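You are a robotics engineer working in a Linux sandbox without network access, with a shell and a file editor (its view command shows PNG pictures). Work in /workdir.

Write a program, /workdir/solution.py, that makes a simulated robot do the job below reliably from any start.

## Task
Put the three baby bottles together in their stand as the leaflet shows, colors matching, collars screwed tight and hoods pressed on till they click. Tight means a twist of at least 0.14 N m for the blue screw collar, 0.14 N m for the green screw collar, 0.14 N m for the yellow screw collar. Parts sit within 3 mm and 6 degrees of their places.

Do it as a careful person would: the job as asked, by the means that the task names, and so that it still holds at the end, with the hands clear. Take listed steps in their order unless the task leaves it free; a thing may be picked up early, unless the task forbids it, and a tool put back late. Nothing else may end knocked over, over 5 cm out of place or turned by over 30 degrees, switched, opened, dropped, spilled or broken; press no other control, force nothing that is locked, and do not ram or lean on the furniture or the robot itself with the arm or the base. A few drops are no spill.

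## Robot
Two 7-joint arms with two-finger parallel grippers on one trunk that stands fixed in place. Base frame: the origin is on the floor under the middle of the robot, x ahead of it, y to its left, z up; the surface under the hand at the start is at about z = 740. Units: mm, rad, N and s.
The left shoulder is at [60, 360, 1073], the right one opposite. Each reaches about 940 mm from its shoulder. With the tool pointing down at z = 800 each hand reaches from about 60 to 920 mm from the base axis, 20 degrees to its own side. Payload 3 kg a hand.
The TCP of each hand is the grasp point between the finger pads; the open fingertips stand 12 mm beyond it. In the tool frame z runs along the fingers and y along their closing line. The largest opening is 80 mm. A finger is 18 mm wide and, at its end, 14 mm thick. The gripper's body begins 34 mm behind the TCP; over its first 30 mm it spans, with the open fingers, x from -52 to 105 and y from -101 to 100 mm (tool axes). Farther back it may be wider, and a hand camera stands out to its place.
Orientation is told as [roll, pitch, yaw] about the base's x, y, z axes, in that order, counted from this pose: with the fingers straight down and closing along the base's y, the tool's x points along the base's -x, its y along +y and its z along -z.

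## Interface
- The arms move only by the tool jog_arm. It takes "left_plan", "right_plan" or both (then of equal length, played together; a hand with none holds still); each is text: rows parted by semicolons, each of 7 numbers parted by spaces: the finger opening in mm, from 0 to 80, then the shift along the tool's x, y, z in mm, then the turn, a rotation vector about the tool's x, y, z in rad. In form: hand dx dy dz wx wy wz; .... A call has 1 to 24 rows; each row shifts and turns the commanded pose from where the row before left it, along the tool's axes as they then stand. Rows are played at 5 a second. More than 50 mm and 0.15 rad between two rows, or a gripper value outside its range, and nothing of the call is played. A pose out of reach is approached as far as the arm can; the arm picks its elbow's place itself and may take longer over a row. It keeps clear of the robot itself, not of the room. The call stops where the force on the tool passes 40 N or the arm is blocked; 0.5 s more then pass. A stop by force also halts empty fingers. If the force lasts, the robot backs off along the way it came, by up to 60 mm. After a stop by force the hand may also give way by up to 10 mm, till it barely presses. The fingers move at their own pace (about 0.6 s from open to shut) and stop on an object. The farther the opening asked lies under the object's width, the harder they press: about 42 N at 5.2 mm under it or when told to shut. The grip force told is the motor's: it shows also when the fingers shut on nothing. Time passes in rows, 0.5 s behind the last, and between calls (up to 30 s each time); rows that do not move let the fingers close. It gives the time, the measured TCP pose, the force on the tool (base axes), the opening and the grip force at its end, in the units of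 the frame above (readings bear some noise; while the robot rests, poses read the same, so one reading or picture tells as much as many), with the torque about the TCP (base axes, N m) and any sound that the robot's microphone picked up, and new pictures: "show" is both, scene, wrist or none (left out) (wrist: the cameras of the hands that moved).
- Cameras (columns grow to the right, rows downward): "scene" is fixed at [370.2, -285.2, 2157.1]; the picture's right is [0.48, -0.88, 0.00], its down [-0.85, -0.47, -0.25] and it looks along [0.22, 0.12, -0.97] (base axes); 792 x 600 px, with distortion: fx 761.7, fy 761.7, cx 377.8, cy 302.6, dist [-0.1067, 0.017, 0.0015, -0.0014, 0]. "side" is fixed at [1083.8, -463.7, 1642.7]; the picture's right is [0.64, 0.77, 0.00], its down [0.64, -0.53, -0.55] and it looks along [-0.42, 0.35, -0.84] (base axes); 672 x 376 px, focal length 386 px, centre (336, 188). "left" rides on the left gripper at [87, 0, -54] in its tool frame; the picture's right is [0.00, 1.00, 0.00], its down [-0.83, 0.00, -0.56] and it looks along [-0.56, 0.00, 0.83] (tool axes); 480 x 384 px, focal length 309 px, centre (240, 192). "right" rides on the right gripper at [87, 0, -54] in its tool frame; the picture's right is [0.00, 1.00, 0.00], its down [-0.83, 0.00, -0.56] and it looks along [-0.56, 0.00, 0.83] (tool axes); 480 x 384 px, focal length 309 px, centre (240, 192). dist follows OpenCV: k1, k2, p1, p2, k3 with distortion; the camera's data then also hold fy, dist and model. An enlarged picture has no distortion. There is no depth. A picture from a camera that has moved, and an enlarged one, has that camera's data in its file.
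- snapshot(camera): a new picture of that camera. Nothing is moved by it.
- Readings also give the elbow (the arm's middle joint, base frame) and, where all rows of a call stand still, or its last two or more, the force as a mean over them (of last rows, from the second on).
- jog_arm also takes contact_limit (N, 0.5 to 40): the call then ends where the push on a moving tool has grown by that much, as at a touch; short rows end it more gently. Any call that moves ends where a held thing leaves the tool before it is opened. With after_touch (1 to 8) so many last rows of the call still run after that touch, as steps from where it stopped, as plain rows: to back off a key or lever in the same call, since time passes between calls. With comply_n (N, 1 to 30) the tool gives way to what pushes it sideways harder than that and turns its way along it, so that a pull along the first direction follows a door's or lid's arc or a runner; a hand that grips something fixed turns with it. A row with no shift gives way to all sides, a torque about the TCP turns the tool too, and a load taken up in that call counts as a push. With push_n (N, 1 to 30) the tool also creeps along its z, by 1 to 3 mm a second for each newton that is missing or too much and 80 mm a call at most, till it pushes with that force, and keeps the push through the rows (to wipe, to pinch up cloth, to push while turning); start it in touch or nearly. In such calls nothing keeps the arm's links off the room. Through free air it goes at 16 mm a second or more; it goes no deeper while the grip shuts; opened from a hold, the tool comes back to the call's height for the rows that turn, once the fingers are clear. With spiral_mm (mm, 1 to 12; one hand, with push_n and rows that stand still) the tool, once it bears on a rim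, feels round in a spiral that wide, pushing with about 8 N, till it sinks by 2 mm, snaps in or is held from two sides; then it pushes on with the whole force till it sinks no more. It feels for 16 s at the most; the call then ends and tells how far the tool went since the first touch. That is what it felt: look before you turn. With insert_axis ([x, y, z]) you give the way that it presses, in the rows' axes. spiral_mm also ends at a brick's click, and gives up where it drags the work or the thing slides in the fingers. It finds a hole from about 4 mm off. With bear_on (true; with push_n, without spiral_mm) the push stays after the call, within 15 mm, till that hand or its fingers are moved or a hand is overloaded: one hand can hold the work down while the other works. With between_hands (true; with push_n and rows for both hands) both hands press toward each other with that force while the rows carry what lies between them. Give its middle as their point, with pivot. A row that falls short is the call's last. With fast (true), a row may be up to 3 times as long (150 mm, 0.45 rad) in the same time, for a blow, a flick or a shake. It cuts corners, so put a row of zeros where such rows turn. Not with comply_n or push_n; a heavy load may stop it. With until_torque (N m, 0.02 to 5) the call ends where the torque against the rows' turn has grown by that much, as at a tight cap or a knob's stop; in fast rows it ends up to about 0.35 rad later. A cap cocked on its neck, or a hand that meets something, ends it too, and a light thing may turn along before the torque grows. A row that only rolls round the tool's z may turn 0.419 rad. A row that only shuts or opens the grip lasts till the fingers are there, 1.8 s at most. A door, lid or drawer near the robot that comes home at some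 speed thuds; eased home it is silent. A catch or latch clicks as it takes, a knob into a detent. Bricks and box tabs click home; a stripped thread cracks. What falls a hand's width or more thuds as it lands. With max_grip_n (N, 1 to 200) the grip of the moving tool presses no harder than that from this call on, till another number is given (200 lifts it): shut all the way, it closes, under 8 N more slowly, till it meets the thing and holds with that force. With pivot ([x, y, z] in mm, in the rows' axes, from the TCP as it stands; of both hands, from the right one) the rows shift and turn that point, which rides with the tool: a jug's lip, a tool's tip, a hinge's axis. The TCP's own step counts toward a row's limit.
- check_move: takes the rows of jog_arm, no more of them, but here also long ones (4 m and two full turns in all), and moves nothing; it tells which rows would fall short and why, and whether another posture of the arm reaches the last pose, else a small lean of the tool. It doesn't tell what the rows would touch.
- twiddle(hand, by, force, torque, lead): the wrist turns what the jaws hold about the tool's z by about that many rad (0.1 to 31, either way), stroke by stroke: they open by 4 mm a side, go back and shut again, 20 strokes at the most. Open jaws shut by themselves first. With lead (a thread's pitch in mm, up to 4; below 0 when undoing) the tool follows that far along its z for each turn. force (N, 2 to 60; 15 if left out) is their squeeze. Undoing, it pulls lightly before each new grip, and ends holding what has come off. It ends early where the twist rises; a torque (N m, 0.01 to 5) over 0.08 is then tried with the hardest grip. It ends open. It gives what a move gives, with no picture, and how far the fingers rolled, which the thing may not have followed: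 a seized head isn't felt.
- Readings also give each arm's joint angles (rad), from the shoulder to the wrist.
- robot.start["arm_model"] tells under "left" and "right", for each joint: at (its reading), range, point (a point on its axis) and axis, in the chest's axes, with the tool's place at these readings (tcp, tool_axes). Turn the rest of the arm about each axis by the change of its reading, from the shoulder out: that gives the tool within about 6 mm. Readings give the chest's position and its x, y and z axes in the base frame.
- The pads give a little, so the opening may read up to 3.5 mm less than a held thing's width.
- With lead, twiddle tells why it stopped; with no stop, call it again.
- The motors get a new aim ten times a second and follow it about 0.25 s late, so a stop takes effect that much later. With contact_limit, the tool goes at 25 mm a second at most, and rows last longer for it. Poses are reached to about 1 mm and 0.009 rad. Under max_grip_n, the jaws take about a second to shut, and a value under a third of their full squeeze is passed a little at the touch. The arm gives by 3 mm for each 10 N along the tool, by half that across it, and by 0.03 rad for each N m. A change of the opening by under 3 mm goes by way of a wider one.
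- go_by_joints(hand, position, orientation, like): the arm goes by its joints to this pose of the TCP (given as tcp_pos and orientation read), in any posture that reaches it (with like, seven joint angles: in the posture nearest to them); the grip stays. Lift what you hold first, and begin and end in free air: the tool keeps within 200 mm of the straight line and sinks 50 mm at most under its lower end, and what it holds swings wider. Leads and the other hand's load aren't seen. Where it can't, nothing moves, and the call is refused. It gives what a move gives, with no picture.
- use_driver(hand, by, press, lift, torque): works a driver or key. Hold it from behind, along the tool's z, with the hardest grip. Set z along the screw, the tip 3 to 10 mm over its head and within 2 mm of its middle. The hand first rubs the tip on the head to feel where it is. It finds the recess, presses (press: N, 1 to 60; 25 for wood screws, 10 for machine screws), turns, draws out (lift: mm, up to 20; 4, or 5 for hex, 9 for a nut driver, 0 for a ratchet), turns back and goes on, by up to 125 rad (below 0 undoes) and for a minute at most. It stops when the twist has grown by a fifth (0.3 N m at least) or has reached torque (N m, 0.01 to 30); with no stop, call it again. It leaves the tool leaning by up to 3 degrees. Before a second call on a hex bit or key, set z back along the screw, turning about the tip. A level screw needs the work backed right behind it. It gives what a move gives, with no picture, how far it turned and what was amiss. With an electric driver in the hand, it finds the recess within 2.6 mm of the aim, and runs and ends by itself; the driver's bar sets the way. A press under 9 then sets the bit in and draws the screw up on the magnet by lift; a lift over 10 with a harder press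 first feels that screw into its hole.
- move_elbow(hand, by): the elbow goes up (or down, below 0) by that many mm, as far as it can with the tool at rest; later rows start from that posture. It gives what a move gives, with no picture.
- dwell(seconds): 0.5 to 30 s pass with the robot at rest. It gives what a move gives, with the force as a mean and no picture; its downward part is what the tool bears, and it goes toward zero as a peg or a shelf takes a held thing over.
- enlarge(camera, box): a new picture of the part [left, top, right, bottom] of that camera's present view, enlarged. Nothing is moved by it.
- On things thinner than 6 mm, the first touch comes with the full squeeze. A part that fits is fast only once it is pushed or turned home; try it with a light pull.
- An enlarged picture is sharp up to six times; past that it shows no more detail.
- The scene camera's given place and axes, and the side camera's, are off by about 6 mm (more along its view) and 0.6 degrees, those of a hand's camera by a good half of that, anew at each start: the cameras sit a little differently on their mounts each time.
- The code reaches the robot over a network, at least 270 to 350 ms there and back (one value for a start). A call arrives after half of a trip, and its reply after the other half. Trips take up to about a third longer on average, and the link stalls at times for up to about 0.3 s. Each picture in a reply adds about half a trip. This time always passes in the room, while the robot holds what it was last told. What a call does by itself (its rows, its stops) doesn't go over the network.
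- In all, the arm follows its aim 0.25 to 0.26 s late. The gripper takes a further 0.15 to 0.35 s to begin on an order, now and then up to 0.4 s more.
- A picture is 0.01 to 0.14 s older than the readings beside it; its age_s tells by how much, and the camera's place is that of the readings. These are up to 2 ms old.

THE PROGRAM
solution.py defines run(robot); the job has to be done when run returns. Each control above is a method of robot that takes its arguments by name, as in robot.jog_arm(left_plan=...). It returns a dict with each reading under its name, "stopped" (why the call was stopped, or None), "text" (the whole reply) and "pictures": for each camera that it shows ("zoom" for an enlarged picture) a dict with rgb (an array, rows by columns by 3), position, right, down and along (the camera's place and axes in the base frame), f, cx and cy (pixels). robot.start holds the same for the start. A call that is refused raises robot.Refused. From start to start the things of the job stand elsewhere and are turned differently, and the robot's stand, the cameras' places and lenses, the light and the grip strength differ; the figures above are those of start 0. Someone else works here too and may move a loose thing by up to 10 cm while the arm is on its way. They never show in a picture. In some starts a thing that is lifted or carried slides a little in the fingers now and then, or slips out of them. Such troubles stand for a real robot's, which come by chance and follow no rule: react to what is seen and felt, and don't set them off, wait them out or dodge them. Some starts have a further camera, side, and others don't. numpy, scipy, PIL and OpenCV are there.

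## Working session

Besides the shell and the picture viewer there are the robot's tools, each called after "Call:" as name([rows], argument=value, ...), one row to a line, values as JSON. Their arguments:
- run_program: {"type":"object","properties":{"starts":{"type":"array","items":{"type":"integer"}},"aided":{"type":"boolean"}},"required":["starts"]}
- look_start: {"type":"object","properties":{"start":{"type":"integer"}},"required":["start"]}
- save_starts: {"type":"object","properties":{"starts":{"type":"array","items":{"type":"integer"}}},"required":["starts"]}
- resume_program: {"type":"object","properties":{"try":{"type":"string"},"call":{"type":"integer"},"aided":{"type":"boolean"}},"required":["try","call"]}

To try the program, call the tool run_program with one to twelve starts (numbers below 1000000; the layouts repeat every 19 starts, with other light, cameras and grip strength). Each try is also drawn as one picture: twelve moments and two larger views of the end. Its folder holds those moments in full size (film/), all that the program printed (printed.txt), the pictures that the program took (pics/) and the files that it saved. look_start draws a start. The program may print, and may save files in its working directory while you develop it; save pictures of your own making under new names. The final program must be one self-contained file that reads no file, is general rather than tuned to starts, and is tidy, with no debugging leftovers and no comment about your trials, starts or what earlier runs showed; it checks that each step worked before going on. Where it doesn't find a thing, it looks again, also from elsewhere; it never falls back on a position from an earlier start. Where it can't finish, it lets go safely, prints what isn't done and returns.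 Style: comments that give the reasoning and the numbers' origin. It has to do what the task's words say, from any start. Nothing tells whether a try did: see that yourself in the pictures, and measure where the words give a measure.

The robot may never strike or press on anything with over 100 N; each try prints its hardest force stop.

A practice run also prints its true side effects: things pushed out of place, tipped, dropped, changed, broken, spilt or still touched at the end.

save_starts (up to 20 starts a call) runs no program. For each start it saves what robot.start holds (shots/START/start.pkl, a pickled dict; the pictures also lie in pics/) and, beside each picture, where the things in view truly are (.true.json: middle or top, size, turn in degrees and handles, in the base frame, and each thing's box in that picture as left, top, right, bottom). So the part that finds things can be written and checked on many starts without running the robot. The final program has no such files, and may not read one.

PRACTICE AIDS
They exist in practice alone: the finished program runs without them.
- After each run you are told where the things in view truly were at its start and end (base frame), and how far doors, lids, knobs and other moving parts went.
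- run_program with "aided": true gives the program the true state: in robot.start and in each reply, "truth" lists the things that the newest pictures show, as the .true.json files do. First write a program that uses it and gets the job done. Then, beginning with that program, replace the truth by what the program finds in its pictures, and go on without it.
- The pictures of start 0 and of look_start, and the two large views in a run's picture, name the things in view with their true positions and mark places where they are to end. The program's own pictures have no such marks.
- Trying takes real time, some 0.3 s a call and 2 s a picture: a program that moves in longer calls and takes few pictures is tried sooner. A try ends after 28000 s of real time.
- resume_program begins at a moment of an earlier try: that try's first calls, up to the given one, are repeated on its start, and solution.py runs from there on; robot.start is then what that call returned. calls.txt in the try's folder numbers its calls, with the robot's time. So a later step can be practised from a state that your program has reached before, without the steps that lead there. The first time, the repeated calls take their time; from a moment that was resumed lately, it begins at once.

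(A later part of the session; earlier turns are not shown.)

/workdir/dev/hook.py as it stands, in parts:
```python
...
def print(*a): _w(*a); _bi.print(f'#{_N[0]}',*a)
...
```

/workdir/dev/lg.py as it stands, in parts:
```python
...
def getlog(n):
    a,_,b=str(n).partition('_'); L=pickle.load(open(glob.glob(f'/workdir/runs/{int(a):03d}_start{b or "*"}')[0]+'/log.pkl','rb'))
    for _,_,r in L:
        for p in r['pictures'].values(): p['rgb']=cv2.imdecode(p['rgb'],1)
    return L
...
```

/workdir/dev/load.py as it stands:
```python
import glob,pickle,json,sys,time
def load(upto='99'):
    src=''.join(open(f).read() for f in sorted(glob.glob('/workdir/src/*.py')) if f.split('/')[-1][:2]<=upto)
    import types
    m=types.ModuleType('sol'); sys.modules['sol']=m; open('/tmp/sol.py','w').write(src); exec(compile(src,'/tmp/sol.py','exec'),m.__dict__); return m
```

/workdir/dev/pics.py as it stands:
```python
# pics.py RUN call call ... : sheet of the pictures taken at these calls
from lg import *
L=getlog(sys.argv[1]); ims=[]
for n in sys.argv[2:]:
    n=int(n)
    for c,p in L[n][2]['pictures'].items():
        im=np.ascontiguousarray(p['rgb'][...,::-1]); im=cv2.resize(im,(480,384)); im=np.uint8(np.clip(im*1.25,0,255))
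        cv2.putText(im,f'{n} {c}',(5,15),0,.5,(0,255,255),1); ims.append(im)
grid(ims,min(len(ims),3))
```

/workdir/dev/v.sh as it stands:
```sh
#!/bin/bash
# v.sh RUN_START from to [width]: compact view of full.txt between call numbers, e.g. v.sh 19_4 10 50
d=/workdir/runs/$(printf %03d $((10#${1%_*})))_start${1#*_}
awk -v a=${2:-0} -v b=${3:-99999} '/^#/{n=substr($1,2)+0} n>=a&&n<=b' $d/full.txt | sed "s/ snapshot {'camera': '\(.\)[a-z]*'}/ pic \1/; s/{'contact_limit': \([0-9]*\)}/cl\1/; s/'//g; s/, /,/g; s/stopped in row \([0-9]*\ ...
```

```bash
cd /workdir/dev; ./v.sh 19_0 107 112; echo; ./v.sh 19_0 440 446 260; echo; ./v.sh 19_1 57 64 260; echo;  ./v.sh 19_2 68 75; echo; ./v.sh 19_6 102 113 260;  ./v.sh 19_6 168 172 260; ./v.sh 19_5 94 102; ./v.sh 19_7 50 58
```

```text
#107 move/let_go l n=6 p=[778.4,37.3,900.0] o=[-0.004,0.014,-1.058] F=[-0.5,0.1,-0.6] Tz=0.01 w=62.8
#108 pic l
 inspect (array([0.,0.,0.]),array([0.,0.,1.]))
 Done: the bottle of the green bottle.
#109 move/park l n=19 p=[778.8,38.5,1020.5] o=[-0.002,0.012,-1.058] F=[0.4,0.5,0.3] Tz=0.01 w=62.8 [left hand out of reach,approached as far as the arm can: row 3 (row 3: the arm is stretched; short by 11.0 mm and 0.0 ra
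Trouble: the left arm fell short of its goal.
#110 move/park l n=17 p=[419.0,521.5,1032.7] o=[0.003,0.002,-0.003] F=[0.4,-0.1,-0.7] Tz=-0.02 w=62.8
#111 move/go r n=13 p=[854.3,-259.1,899.7] o=[-0.007,-0.007,0.166] F=[1.0,-0.3,-0.2] Tz=-0.02 w=63.4
#112 pic r

#440 feel/descend r n=3 cl4 p=[847.0,-460.5,782.0] o=[-0.003,-0.148,-0.091] F=[0.0,0.0,0.6] Tz=-0.03 w=61.4
#441 feel/descend r n=7 cl4 p=[848.3,-459.4,767.4] o=[-0.003,-0.148,-0.091] F=[0.9,-0.4,0.3] Tz=0.02 w=61.4
#442 grip/close_on r n=1 {g: 25} p=[848.3,-459.4,767.3] o=[-0.003,-0.148,-0.091] F=[0.0,-0.2,0.2] Tz=-0.03 w=47.2
#443 pic r
 held [ 4.9 0.3 26.9] [0.2 0.6 0. ] 0.8
 grip [-0.376,-0.013,0.515,0.002,-0.002] [0.81]
#444 move/pick r n=3 p=[846.9,-459.6,787.7] o=[-0.003,-0.148,-0.091] F=[0.3,0.3,0.3] Tz=0.0 w=47.2 | green hood [847,-460,783] t1
#445 move/go r n=16 p=[648.1,-140.8,840.2] o=[-0.002,-0.15,0.391] F=[-0.3,-0.1,-1.1] Tz=-0.02 w=17.2 STOP r16 held thing left the tool
EVENT [847,-460,783,1] -> green hood [569,-88,763] t102 | green hood [569,-88,763] t102
Trouble: the right arm was r16 held thing left the tool
#446 move/recover r n=6 p=[647.9,-142.1,910.3] o=[-0.002,-0.15,0.391] F=[-1.0,-0.1,-0.1] Tz=0.01 w=0.0 | green hood [569,-86,763] t106
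Traceback (most recent call last):
 File "solution.py",line 1540,in run
 try: _run(spy)
 



^^^^^
 File "solution.py",line 1488,in run
 Job(robot).work()
 














^^
 File "solution.py",line 1469,in work
 self.attempt(self.mount,kind,colour)
 











^^^^^^^^^^^^^^^^^^^^^^^^^^
 File "solution.py",line 1438,in attempt
 return step(*arguments)
 File "solution.py",line 1353,in mount
 arm = self.fetch(kind,colour)
 File "solution.py",line 1330,in fetch
 self.set_aside(min(parts,key=lambda part: gap(part.foot,workers[0].shoulder)),workers)
 


^^^^^^^^^^^^^^^^^^^^^^^^^^^^^^^^^^^^^^^^^^^^^^^^^^^^^^^^^^^^^
ValueError: min() iterable argument is empty

cpu 35 wall 1269

#57 feel/descend r n=7 cl4 p=[588.5,-109.3,824.5] o=[0.0,-0.002,0.47] F=[0.8,-0.3,-0.5] Tz=0.01 w=62.6
#58 grip/close_on r n=1 {g: 25} p=[588.6,-109.4,824.7] o=[0.0,-0.002,0.47] F=[1.0,0.4,0.2] Tz=-0.04 w=47.2
#59 pic r
 held [ 0.5 -0.1 84.7] [-0.6 1. 0. ] 1.0
 grip [1.088,-0.011,-0.866,0.0,-0.024] [1.]
#60 move/pick r n=3 p=[588.5,-109.2,844.5] o=[0.0,-0.002,0.47] F=[-0.4,0.9,-0.7] Tz=-0.03 w=47.2 | blue bottle [588,-110,814] t0
#61 move/go r n=9 p=[690.6,-50.6,881.3] o=[0.002,-0.005,0.487] F=[-0.1,0.2,-1.0] Tz=0.01 w=0.1 STOP r9 held thing left the tool
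EVENT [588,-110,814,0] -> blue bottle [742,-17,781] t120 | blue bottle [742,-17,781] t120
Trouble: the right arm was r9 held thing left the tool
#62 move/park r n=19 p=[420.1,-518.3,1031.4] o=[0.002,-0.004,0.0] F=[0.4,0.3,0.2] Tz=-0.01 w=0.1
#63 pic s
#64 move/go r n=13 p=[580.2,-49.4,999.5] o=[0.002,-0.004,0.0] F=[0.5,0.7,-0.7] Tz=0.0 w=0.1

#68 grip/close_on l n=1 {g: 25} p=[760.2,298.4,824.1] o=[0.004,-0.003,-0.115] F=[0.0,0.1,-0.2] Tz=-0.02 w=48.9
#69 pic l
 held [-0.3 -0.4 84.1] [ 0.1 -1.4 0. ] 1.0
 grip [1.391,-0.016,-1.756,-0.003,-0.012] [1.]
#70 move/pick l n=3 p=[760.7,299.5,843.2] o=[0.004,-0.002,-0.115] F=[0.3,0.1,-0.5] Tz=0.0 w=48.9 | blue bottle [760,300,814] t0
#71 move/go l n=13 p=[757.2,65.8,881.7] o=[0.006,-0.004,-0.433] F=[-0.5,-0.6,-0.2] Tz=-0.01 w=48.6 [left hand out of reach,approached as far as the arm can: row 11 (row 11: joint 1 at its end (1 is at the shoulder); shor
Trouble: the left arm fell short of its goal.
#72 move/recover l n=4 p=[756.3,66.3,909.3] o=[0.006,-0.004,-0.433] F=[0.0,-0.7,-0.1] Tz=0.01 w=48.6 | blue bottle [756,67,879] t0
#73 move/go l n=4 p=[756.3,66.3,909.2] o=[0.006,-0.004,-0.433] F=[-0.3,0.3,0.4] Tz=-0.01 w=48.6 [left hand out of reach,approached as far as the arm can: row 1 (row 1: joint 1 at its end (1 is at the shoulder); short by 
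Trouble: the left arm fell short of its goal.
#74 move/recover l n=3 p=[756.1,65.9,909.6] o=[0.006,-0.004,-0.433] F=[-0.4,-0.3,-0.8] Tz=-0.02 w=48.6
#75 move/go l n=4 p=[755.6,64.9,908.2] o=[0.006,-0.004,-0.433] F=[0.5,0.6,-1.5] Tz=-0.01 w=48.6 [left hand out of reach,approached as far as the arm can: row 1 (row 1: joint 1 at its end (1 is at the shoulder); short by 
Trouble: the left arm fell short of its goal.

#102 move/go r n=24 p=[916.9,-468.6,903.3] o=[-0.087,0.67,2.752] F=[0.1,0.6,0.4] Tz=-0.02 w=61.6
#103 move/go r n=6 p=[926.1,-483.9,827.1] o=[0.0,0.703,2.892] F=[-0.7,-0.4,-0.4] Tz=-0.03 w=61.6
#104 pic r
#105 feel/descend r n=7 cl4 p=[925.6,-485.2,778.9] o=[0.0,0.703,2.89] F=[0.4,-0.2,-0.1] Tz=0.02 w=61.6
#106 feel/descend r n=9 cl4 p=[931.4,-483.8,783.2] o=[-0.012,0.723,2.883] F=[-0.2,-0.6,0.3] Tz=-0.01 w=61.6 [the right forearm leant on something,up to 46 N,hardest press of base,trunk or arm so far: 46 N,stops so far: 1] STOP r6 arm was blocked (forearm on so
Trouble: the right arm was r6 arm was blocked (forearm on something outside)
#107 grip/recover r n=1 {g: 200} p=[931.2,-483.7,782.7] o=[-0.014,0.717,2.882] F=[0.2,0.1,-0.7] Tz=0.01 w=75.8 [the right forearm leant on something,up to 17 N,hardest press of base,trunk or arm so far: 46 N,stops so far: 1]
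#108 move/recover r n=10 p=[932.0,-483.1,906.8] o=[-0.012,0.716,2.883] F=[-0.1,0.9,0.5] Tz=-0.01 w=75.8 [the right forearm leant on something,up to 7 N,hardest press of base,trunk or arm so far: 46 N,stops so far: 1] | yellow bottle [747,-339,794] t0
#109 move/go r n=4 p=[926.0,-483.1,825.0] o=[0.003,0.696,2.892] F=[0.0,0.2,-0.3] Tz=0.0 w=61.7 [hardest press of base,trunk or arm so far: 46 N,stops so far: 1]
#110 pic r
#111 feel/descend r n=7 cl4 p=[925.1,-485.9,778.3] o=[0.003,0.696,2.892] F=[-0.4,0.8,-0.7] Tz=-0.02 w=61.7 [hardest press of base,trunk or arm so far: 46 N,stops so far: 1]
#112 feel/descend r n=3 cl4 p=[930.0,-484.0,780.0] o=[-0.002,0.703,2.89] F=[0.5,-0.7,-0.2] Tz=0.03 w=61.7 [the right forearm leant on something,up to 24 N,hardest press of base,trunk or arm so far: 46 N,stops so far: 1]
#113 feel/descend r n=4 cl4 p=[931.2,-484.1,781.2] o=[-0.011,0.714,2.885] F=[-0.4,0.0,0.3] Tz=0.03 w=61.7 [the right forearm leant on something,up to 46 N,hardest press of base,trunk or arm so far: 46 N,stops so far: 2] STOP r2 arm was blocked (forearm on some
Trouble: the right arm was r2 arm was blocked (forearm on something outside)
#168 pic r
#169 feel/descend r n=8 cl4 p=[930.4,-484.1,780.5] o=[-0.002,0.707,2.887] F=[-0.6,0.5,-0.4] Tz=-0.01 w=61.7 [the right forearm leant on something,up to 14 N,hardest press of base,trunk or arm so far: 46 N,stops so far: 4]
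#170 feel/descend r n=3 cl4 p=[927.6,-485.8,779.4] o=[-0.007,0.715,2.884] F=[0.0,0.4,-0.3] Tz=0.03 w=61.7 [the right forearm leant on something,up to 36 N,hardest press of base,trunk or arm so far: 46 N,stops so far: 4] | yellow bottle [747,-337,794] t0
#171 feel/descend r n=4 cl4 p=[928.9,-485.3,781.2] o=[-0.009,0.721,2.881] F=[-0.6,0.0,-0.2] Tz=0.02 w=61.7 [the right forearm leant on something,up to 46 N,hardest press of base,trunk or arm so far: 46 N,stops so far: 5] STOP r2 arm was blocked (forearm on som
Trouble: the right arm was r2 arm was blocked (forearm on something outside)
#172 grip/recover r n=1 {g: 200} p=[929.2,-485.9,781.3] o=[-0.011,0.724,2.882] F=[0.0,-0.6,0.1] Tz=0.03 w=75.7 [the right forearm leant on something,up to 8 N,hardest press of base,trunk or arm so far: 46 N,stops so far: 5]
#94 grip/close_on r n=1 {g: 25} p=[698.7,-380.5,824.5] o=[0.0,0.002,-0.005] F=[-0.6,-0.3,-0.3] Tz=0.03 w=48.4
#95 pic r
 held [-1.3 -0.2 84.5] [0.3 0.6 0. ] 0.99
 grip [1.439,-0.013,-1.641,0.002,-0.015] [0.98]
#96 move/pick r n=3 p=[698.6,-381.1,844.6] o=[0.0,0.002,-0.005] F=[-0.4,-0.5,-0.8] Tz=-0.02 w=48.4 | yellow bottle [699,-381,814] t0
#97 move/go r n=21 p=[787.0,-64.6,883.2] o=[-0.002,0.0,1.171] F=[0.2,0.3,-0.6] Tz=-0.01 w=49.0 | yellow bottle [787,-64,853] t0
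#98 pic r
#99 move/go r n=17 p=[662.8,-138.9,1029.2] o=[0.002,0.0,0.0] F=[-0.4,-0.3,-1.0] Tz=-0.01 w=48.6 | yellow bottle [664,-139,999] t0
#100 pic r
#101 move/go r n=11 p=[785.4,-63.6,881.7] o=[0.002,0.002,1.176] F=[0.8,-0.1,-0.8] Tz=0.01 w=48.6 | yellow bottle [786,-63,851] t0
#102 pic r
#50 grip/close_on r n=1 {g: 25} p=[732.6,-346.0,825.9] o=[0.0,0.0,0.054] F=[-0.1,-0.6,0.4] Tz=0.03 w=49.1
#51 pic r
 held [-0.5 -0.5 85.9] [ 0.7 -0.4 0. ] 0.97
 grip [2.056,0.007,-2.508,-0.001,-0.017] [0.96]
#52 move/pick r n=3 p=[732.4,-346.4,845.6] o=[0.0,0.0,0.054] F=[0.4,-0.1,-0.4] Tz=0.01 w=49.1 | yellow bottle [732,-346,814] t0
#53 move/go r n=8 p=[723.4,-248.7,884.4] o=[-0.002,-0.002,0.204] F=[-0.7,-0.9,-0.5] Tz=0.0 w=49.1 | yellow bottle [722,-249,853] t0
#54 pic r
#55 move/go r n=13 p=[598.2,-172.0,1030.9] o=[-0.002,0.0,0.004] F=[-0.1,-0.5,-1.1] Tz=-0.05 w=49.1 | yellow bottle [597,-172,999] t0
#56 pic r
#57 move/go r n=8 p=[720.6,-245.7,885.0] o=[-0.005,-0.002,0.203] F=[-0.1,0.2,-0.3] Tz=0.03 w=49.1 | yellow bottle [720,-246,853] t0
#58 pic r
```

View /workdir/runs/019_start6/film.png

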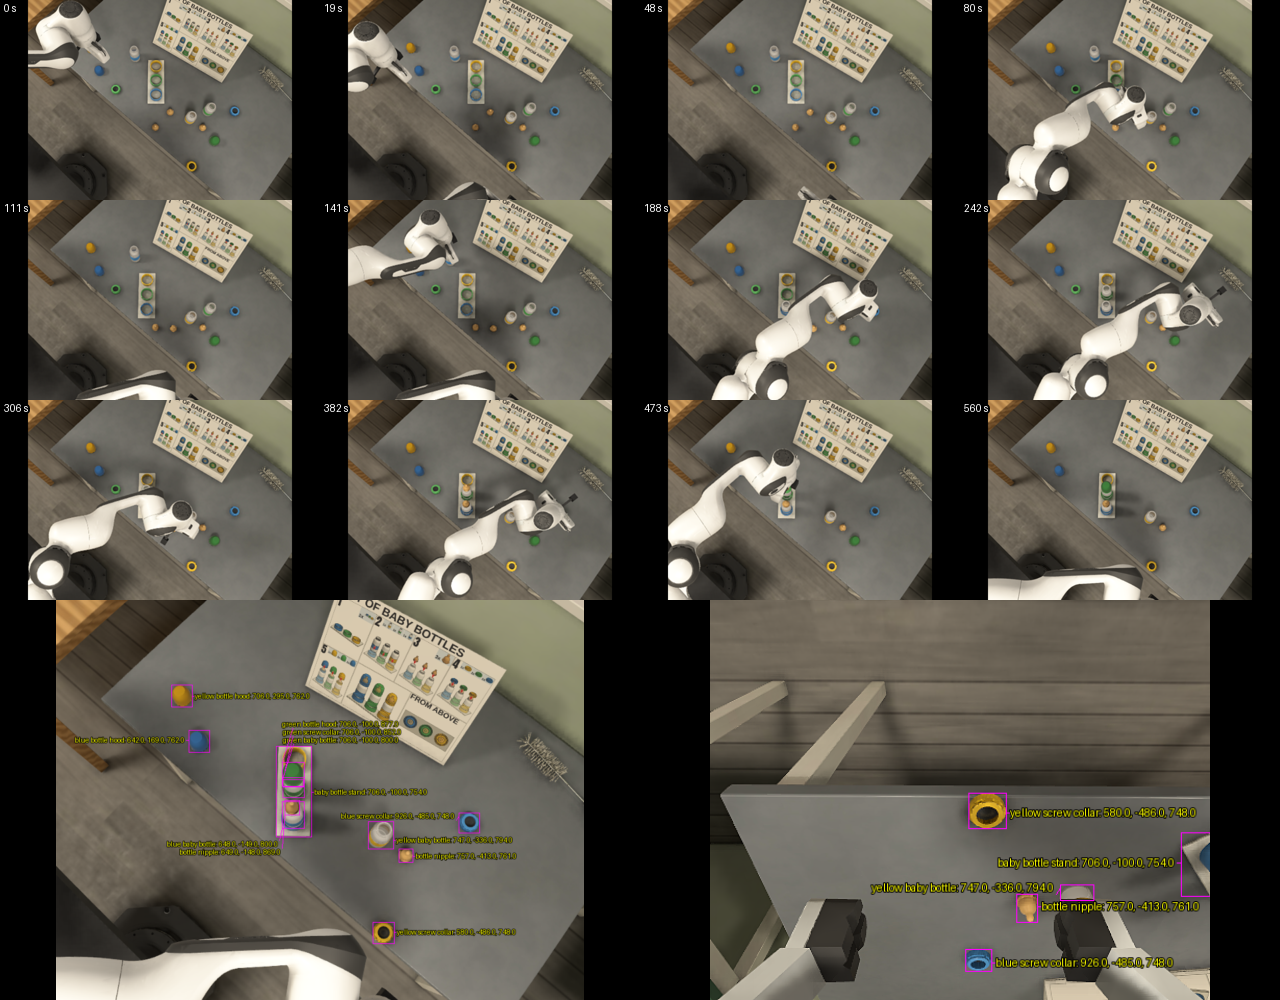

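```bash
cd /workdir/dev; cat > x3.py <<'EOF'
from lg import *
L=getlog('19_2')
m=L[0][2]['arm_model']
for h in m:
    print(h, m[h]['tcp'], m[h].get('tool_axes'))
    for j in m[h]['joints']: print('  ',j)
for i in range(1,78):
    r=L[i][2]
    if 'left_plan' in L[i][1] and L[i][1]['left_plan'].count(';')>6: print(i,r['left_tcp_pos'],r['left_orientation'],r['left_joint angles'],r['left_elbow'])
print([l for l in L[71][2]['text'].split('\n') if 'reach' in l])
EOF
python3 x3.py; python3 pics.py 19_5 98 100; cp sheet.png /tmp/a.png; python3 pics.py 19_7 54 56; python3 -c "
import cv2,numpy as np
cv2.imwrite('sheet.png',np.vstack([cv2.imread('/tmp/a.png'),cv2.imread('sheet.png')]))"
```

```text
left [507.8, 188.7, -40.0] [[-1.0, 0.0009, 0.0005], [0.0009, 1.0, 0.0], [-0.0005, 0.0, -1.0]]Traceback (most recent call last):
  File "/workdir/dev/x3.py", line 6, in <module>
    for j in m[h]['joints']: print('  ',j)
             ~~~~^^^^^^^^^^
KeyError: 'joints'
```

View /workdir/dev/sheet.png

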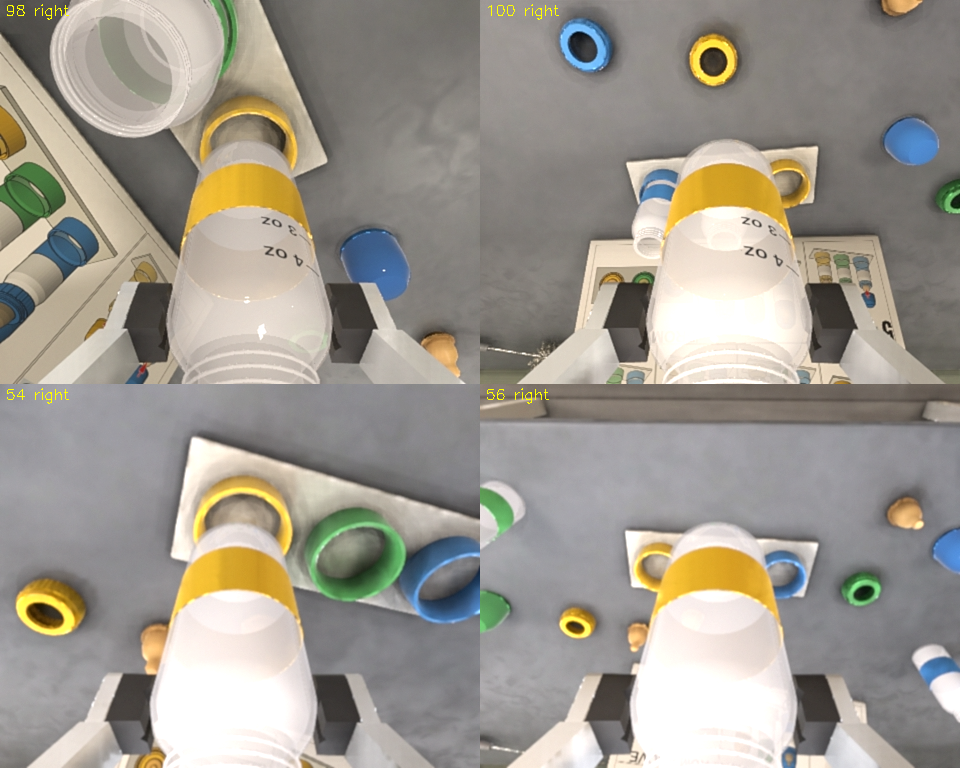

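```bash
cd /workdir/dev; cat > x3.py <<'EOF'
from lg import *
L=getlog('19_2')
m=L[0][2]['arm_model']
for h in m:
    for k,j in m[h].items(): print(h,k,j)
for i in range(1,78):
    r=L[i][2]
    if 'left_plan' in L[i][1] and L[i][1]['left_plan'].count(';')>6: print(i,r['left_tcp_pos'],r['left_orientation'],r['left_joint angles'],r['left_elbow'])
print([l for l in L[71][2]['text'].split('\n') if 'reach' in l])
EOF
python3 x3.py
```

```text
left at [0.26651, -0.15795, 0.09669, 2.35358, 0.01902, 0.94579, 0.34994]
left range [[-2.86234, 2.86234], [-1.72788, 1.72788], [-2.86234, 2.86234], [0.10472, 3.03687], [-2.86234, 2.86234], [-0.57596, 3.12414], [-3.64774, 2.07694]]
left point [[60.0, 360.0, 0.0], [60.0, 360.0, 0.0], [12.0, 373.1, 312.1], [88.2, 344.1, 325.0], [425.3, 218.9, 167.0], [425.3, 218.9, 167.0], [507.9, 188.7, 60.0]]
left axis [[0.0, 0.0, -1.0], [0.2634, 0.9647, 0.0], [0.1518, -0.0414, -0.9875], [0.3541, 0.9351, 0.0152], [-0.7612, 0.2788, 0.5855], [0.3438, 0.9391, -0.0002], [0.0005, 0.0, 1.0]]
left slides [False, False, False, False, False, False, False]
left tcp [507.8, 188.7, -40.0]
left tool_axes [[-1.0, 0.0009, 0.0005], [0.0009, 1.0, 0.0], [-0.0005, 0.0, -1.0]]
right at [0.09704, -0.00663, 0.07208, 2.33211, 0.00052, 0.81612, 0.16877]
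right range [[-2.86234, 2.86234], [-1.72788, 1.72788], [-2.86234, 2.86234], [0.10472, 3.03687], [-2.86234, 2.86234], [-0.57596, 3.12414], [-3.64774, 2.07694]]
right point [[60.0, -360.0, 0.0], [60.0, -360.0, 0.0], [57.9, -360.2, 316.0], [139.2, -346.3, 316.5], [470.7, -289.8, 113.6], [470.7, -289.8, 113.6], [557.5, -275.0, 6.6]]
right axis [[0.0, 0.0, 1.0], [-0.0969, 0.9953, 0.0], [-0.0066, -0.0006, 1.0], [-0.1684, 0.9857, -0.0005], [0.7182, 0.1223, -0.685], [-0.168, 0.9858, 0.0], [0.0, 0.0, -1.0]]
right slides [False, False, False, False, False, False, False]
right tcp [557.5, -275.0, -93.4]
right tool_axes [[-1.0, 0.0, 0.0], [0.0, 1.0, 0.0], [0.0, 0.0, -1.0]]
1 [421.0, 519.6, 1029.7] [0.0, 0.0, 0.0] [-0.07, -0.442, -0.34, 2.613, -0.175, 0.956, -0.278] [-6.4, 382.7, 1392.8]
11 [539.0, 129.6, 1031.4] [0.0, 0.0, -0.002] [0.274, -0.005, 0.175, 2.182, 0.002, 0.965, 0.447] [134.9, 326.5, 1385.7]
13 [418.9, 519.6, 1029.9] [0.0, 0.0, -0.002] [-0.073, -0.449, -0.339, 2.616, -0.176, 0.958, -0.279] [-7.0, 382.1, 1391.4]
19 [720.5, 400.4, 1029.4] [-0.002, 0.005, -1.201] [0.009, 0.382, -0.08, 1.656, 0.03, 1.107, -1.279] [253.2, 367.2, 1332.0]
21 [700.2, 100.9, 1029.5] [-0.004, -0.002, 1.201] [0.609, 0.487, -0.278, 1.515, 0.14, 1.155, 1.506] [251.9, 252.5, 1313.6]
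23 [478.3, 269.8, 1030.2] [0.0, -0.002, -0.002] [0.518, -0.325, -0.297, 2.517, -0.119, 0.939, 0.304] [52.3, 394.5, 1398.1]
25 [701.1, 60.6, 1030.4] [-0.002, -0.002, -1.199] [0.597, 0.545, -0.209, 1.412, 0.119, 1.196, -0.826] [266.7, 243.7, 1301.3]
27 [420.8, 519.4, 1031.8] [-0.002, 0.002, 0.002] [0.148, -0.49, -0.55, 2.602, -0.297, 0.99, -0.178] [-22.6, 415.2, 1386.1]
39 [612.5, 247.3, 890.5] [0.004, 0.002, -1.572] [0.588, 0.332, -0.387, 2.169, 0.195, 0.67, -1.504] [223.0, 289.8, 1346.0]
41 [573.9, 217.4, 889.2] [0.0, 0.0, -0.269] [0.873, 0.29, -0.593, 2.276, 0.269, 0.641, -0.187] [192.4, 269.2, 1353.6]
43 [591.9, 172.1, 889.3] [0.0, 0.0, 1.03] [1.089, 0.428, -0.757, 2.152, 0.445, 0.721, 1.066] [193.9, 224.6, 1336.3]
45 [418.3, 518.9, 1031.0] [0.003, -0.002, -0.002] [0.719, -0.866, -1.04, 2.564, -0.773, 1.232, 0.197] [-52.1, 553.4, 1307.9]
63 [756.9, 300.7, 893.1] [0.005, -0.002, -0.115] [2.508, -0.946, -2.178, 1.532, -0.841, 1.115, 0.407] [328.3, 473.3, 1220.1]
71 [757.2, 65.8, 881.7] [0.006, -0.004, -0.433] [2.855, -1.539, -1.574, 1.148, -1.548, 1.58, 0.429] [384.4, 369.7, 1082.1]
['left hand out of reach, approached as far as the arm can: row 11 (row 11: joint 1 at its end (1 is at the shoulder); short by 23.0 mm and 0.035 rad)']
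```

```bash
cd /workdir; for s in 0 1 2 3 4 5 6 7; do echo "start $s: sunk $(grep -h 'sunk' runs/019_start$s/full.txt | awk '{print $2 $3}' | tr -d '[]' | cut -c1-4 | tr '\n' ' ')"; echo "    short $(grep -h 'short \|spiral' runs/019_start$s/full.txt | grep -v '^#' | awk '{printf "%s%s ", ($1=="spiral"?"S":""), $2}')";  done; grep -h "press " runs/019_start*/full.txt | grep -v "^#" | cut -c1-90; grep -h -B0 "spiral_mm" runs/019*/full.txt | cut -c1-330; cd dev; cat > x3.py <<'EOF'
from lg import *
for s in range(8):
    L=getlog(f'19_{s}'); out={}
    for h,sg in (('left',1),('right',-1)):
        sw=[]
        for n,k,r in L:
            if h+'_plan' in k:
                sh=np.array([60,360*sg,1073.]); e=np.array(r[h+'_elbow'])-sh; t=np.array(r[h+'_tcp_pos'])+[0,0,207]-sh
                t[:2]-=88*t[:2]/np.linalg.norm(t[:2]); t/=np.linalg.norm(t); side=np.cross([0,0,1],t); side/=np.linalg.norm(side)
                sw.append(np.arctan2(e@side,e@np.cross(t,side)))
        print(s,h,np.round(sw[::max(len(sw)//14,1)],2))
EOF
python3 x3.py
```

```text
start 0: sunk -0.4 -0.4 -0.8 0.61 -0.6 -0.3 0.40 0.40 0.10 0.10 0.50 0.50 -0.2 
    short 16.3 S-0.3 16.9 S0.7 the 0.6 -0.5 -0.5 -0.1 0.3 -0.4 3.5 S-0.6 2.9 
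start 1: sunk -0.4 -0.7 -0.4 0.30 -0.4 -0.2 -0.2 0.10 -1.3 0.10 -0.0 
    short -0.6 -0.1 0.8 -0.7 9.9 S0.3 -1.0 1.0 3.9 S0.7 
start 2: sunk 0.20 
    short the the the the 
start 3: sunk 0.21 -0.2 0.11 -0.2 -0.1 -0.4 0.90 0.0. -0.1 -0.0 -0.4 0.80 -0.1 0.70 -0.3 
    short 18.3 S0.6 0.1 -0.4 -0.2 -0.2 0.4 5.9 S0.4 5.5 S-0.1 -0.3 1.0 0.8 -0.0 
start 4: sunk 0.11 -0.4 0.50 0.20 0.10 -0.1 -0.1 0.0. -0.2 -0.3 -0.2 0.0. -0.4 -0.1 0.40 
    short -0.0 15.1 S-0.4 0.5 0.8 -0.4 -0.6 0.2 2.8 0.5 3.8 S0.8 1.0 1.1 
start 5: sunk -0.2 -0.5 0.10 
    short 0.3 0.5 
start 6: sunk 0.70 -0.4 -0.1 -0.2 0.50 0.40 -0.0 -0.8 
    short 0.1 -0.0 0.1 0.0 1.8 2.4 
start 7: sunk 0.70 
    short 
      press 8 [786.  111.5 854.8] [-1.67 -1.72  5.88] ['heard: snap']
      press 8 [ 701.1 -119.6  855.4] [-1.14 -0.7   7.29] ['heard: snap']
      press 8 [ 703.5 -196.   855.1] [-1.89 -0.87  7.02] ['heard: snap']
      press 8 [730.9  32.9 855.3] [-0.79 -0.79  6.65] ['heard: snap']
      press 8 [712.5 -40.6 855.1] [-0.02 -0.17  6.56] ['heard: snap']
      press 8 [ 694.4 -114.5  854.2] [-0.69  0.69  6.53] ['heard: snap']
      press 8 [765.  -34.4 855.3] [-0.93 -2.96  7.66] ['heard: snap']
      press 8 [ 745.9 -110.6  855.2] [-1.05 -0.64  6.58] ['heard: snap']
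      press 8 [ 730.2 -185.1  855.2] [-1.92 -0.4   6.86] ['heard: snap']
      press 8 [706.9 -99.6 856.7] [-0.76 -0.77  6.98] ['heard: snap']
#66 t=157.1 mount/attempt l n=3 {'push_n': 6, 'spiral_mm': 3} p=[781.5, 112.5, 830.2] o=[0.007, 0.012, -0.354] F=[-0.1, -0.3, 0.6] Tz=0.02 w=47.4 ['the left tool went since the first touch: [-0.3, -1.5, -16.2]'] STOP stopped in row 3 (left hand): it sank and bears again, or is held from two sides; the commanded pose is now the m
--
#104 t=237.3 mount/attempt l n=3 {'push_n': 6, 'spiral_mm': 3} p=[779.2, 37.5, 830.5] o=[-0.004, 0.014, -1.06] F=[0.2, -0.8, -0.5] Tz=-0.04 w=48.7 ['the left tool went since the first touch: [0.8, -1.1, -16.2]'] STOP stopped in row 3 (left hand): it sank and bears again, or is held from two sides; the commanded pose is now the m
--
#361 t=759.6 mount/attempt r n=3 {'push_n': 6, 'spiral_mm': 3} p=[776.9, -42.0, 863.5] o=[0.011, 0.0, 0.784] F=[-2.3, 1.8, 5.9] Tz=-0.02 w=47.2 ['the right tool went since the first touch: [0.4, -1.1, -3.2]'] 
--
#209 t=452.6 mount/attempt r n=3 {'push_n': 6, 'spiral_mm': 3} p=[699.0, -122.4, 865.0] o=[0.011, 0.007, 0.841] F=[-1.0, 0.1, 0.6] Tz=0.01 w=45.9 ['the right tool went since the first touch: [-1.1, -1.6, -9.3]'] STOP stopped in row 3 (right hand): it sank and bears again, or is held from two sides; the commanded pose is now the 
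--
#363 t=759.3 mount/attempt r n=3 {'push_n': 6, 'spiral_mm': 3} p=[701.0, -197.2, 880.2] o=[-0.002, 0.003, 0.74] F=[-0.8, 0.2, 0.5] Tz=0.0 w=47.1 ['the right tool went since the first touch: [0.5, -0.3, -0.5]', 'heard: snap'] STOP stopped in row 3 (right hand): it sank and bears again, or is held from two sides; the commanded pos
--
#40 t=94.2 mount/attempt l n=3 {'push_n': 6, 'spiral_mm': 3} p=[722.4, 33.5, 831.7] o=[-0.002, 0.002, -0.491] F=[0.3, 0.9, 0.5] Tz=-0.01 w=48.9 ['the left tool went since the first touch: [1.3, -0.3, -17.0]'] STOP stopped in row 3 (left hand): it sank and bears again, or is held from two sides; the commanded pose is now the meas
--
#163 t=334.4 mount/attempt r n=3 {'push_n': 6, 'spiral_mm': 3} p=[724.2, 33.0, 865.4] o=[0.003, 0.007, 0.578] F=[0.2, -0.1, 0.3] Tz=-0.02 w=47.4 ['the right tool went since the first touch: [-0.3, 0.2, -5.4]'] STOP stopped in row 3 (right hand): it sank and bears again, or is held from two sides; the commanded pose is now the me
--
#249 t=504.0 mount/attempt l n=3 {'push_n': 6, 'spiral_mm': 3} p=[710.0, -42.5, 865.4] o=[-0.002, 0.005, -1.037] F=[0.0, 0.3, 1.6] Tz=0.02 w=45.8 ['the left tool went since the first touch: [-0.1, 0.9, -5.1]'] STOP stopped in row 3 (left hand): it sank and bears again, or is held from two sides; the commanded pose is now the mea
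--
#58 t=144.9 mount/attempt r n=3 {'push_n': 6, 'spiral_mm': 3} p=[744.8, -113.3, 830.6] o=[-0.003, 0.0, 0.826] F=[0.8, -1.2, 5.9] Tz=0.03 w=48.8 ['the right tool went since the first touch: [-0.6, 0.6, -0.4]'] 
--
#397 t=847.3 mount/attempt r n=3 {'push_n': 6, 'spiral_mm': 3} p=[764.7, -34.6, 881.9] o=[-0.01, 0.007, 0.487] F=[0.4, -3.5, 5.9] Tz=-0.06 w=47.2 ['the right tool went since the first touch: [0.2, 1.8, 0.1]'] 
0 left [ 0.13 -0.28 -0.23 -0.21 -0.11  0.03 -0.27 -0.23  0.44  0.13 -0.16  0.41  0.18 -0.04]
0 right [-0.13 -0.69 -0.22 -0.44 -0.26 -0.28 -0.39 -0.28 -0.18 -0.34  0.03  0.1   0.21 -0.18]
1 left [ 0.15  0.15  0.15 -0.02  0.08 -0.33  0.09 -0.01 -0.22 -0.4  -0.38 -0.55 -0.56 -0.56 -0.47 -0.47 -0.46 -0.42  0.13]
1 right [-0.13 -0.48  0.02 -0.09 -0.22 -0.1  -0.11 -0.39  0.17 -0.15 -0.07 -0.25  0.23 -0.04  0.01]
2 left [ 0.15  0.16  0.15 -0.02  0.11  0.27 -0.19  0.8   0.81  0.82  0.8   1.54  1.51  1.52  1.51]
2 right [-0.11 -0.01 -0.12 -0.01 -0.11  0.05 -0.01  0.1   0.02 -0.06 -0.01 -0.24 -0.48 -0.62 -0.84 -0.84 -0.62 -0.12 -0.06 -0.06 -0.06 -0.1  -0.1  -0.08 -0.27]
3 left [ 0.08 -0.06  0.21 -0.02 -0.38 -0.3  -0.23  0.41  0.12 -0.21 -0.03  0.13  0.12  0.01  0.03]
3 right [-0.11 -0.35 -0.31 -0.39 -0.17 -0.42 -0.03 -0.19 -0.29 -0.1  -0.08 -0.3  -0.14 -0.08 -0.08]
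4 left [ 0.13  0.15  0.48 -0.46 -0.68 -0.69  0.84  0.88  0.88  0.94  0.91  1.    0.92  0.92  0.93]
4 right [-0.12 -0.12 -0.33 -0.29 -0.15 -0.22  0.15 -0.1  -0.37 -0.18 -0.31 -0.26 -0.27 -0.13 -0.1 ]
5 left [ 0.12  0.03  0.12  0.01  0.12 -0.02 -0.04 -0.1   0.46 -0.34 -0.38 -0.36 -0.36 -0.37 -0.33 -0.34 -0.35 -0.34 -0.34 -0.3   0.49]
5 right [-0.17 -0.09 -0.36 -0.32 -0.51 -0.38 -0.34 -0.48 -0.47 -0.22 -0.54 -0.2  -0.54 -0.23 -0.6 ]
6 left [ 0.14  0.13  0.14 -0.06  0.51 -0.6  -0.58 -0.57 -0.53 -0.55 -0.52 -0.49 -0.51 -0.5  -0.42 -0.42 -0.41 -0.45  0.56]
6 right [0.1  0.63 0.84 1.8  2.02 1.11 1.13 2.02 1.99 1.17 0.96 0.88 1.2  0.98 1.04]
7 left [ 0.17  0.03  0.16 -0.01  0.17  0.05 -0.15 -0.32  0.49]
7 right [-0.13  0.01 -0.31 -0.37 -0.34 -0.38 -0.38 -0.28 -0.28 -0.07 -0.31 -0.09 -0.32 -0.09 -0.35 -0.09 -0.36]
```

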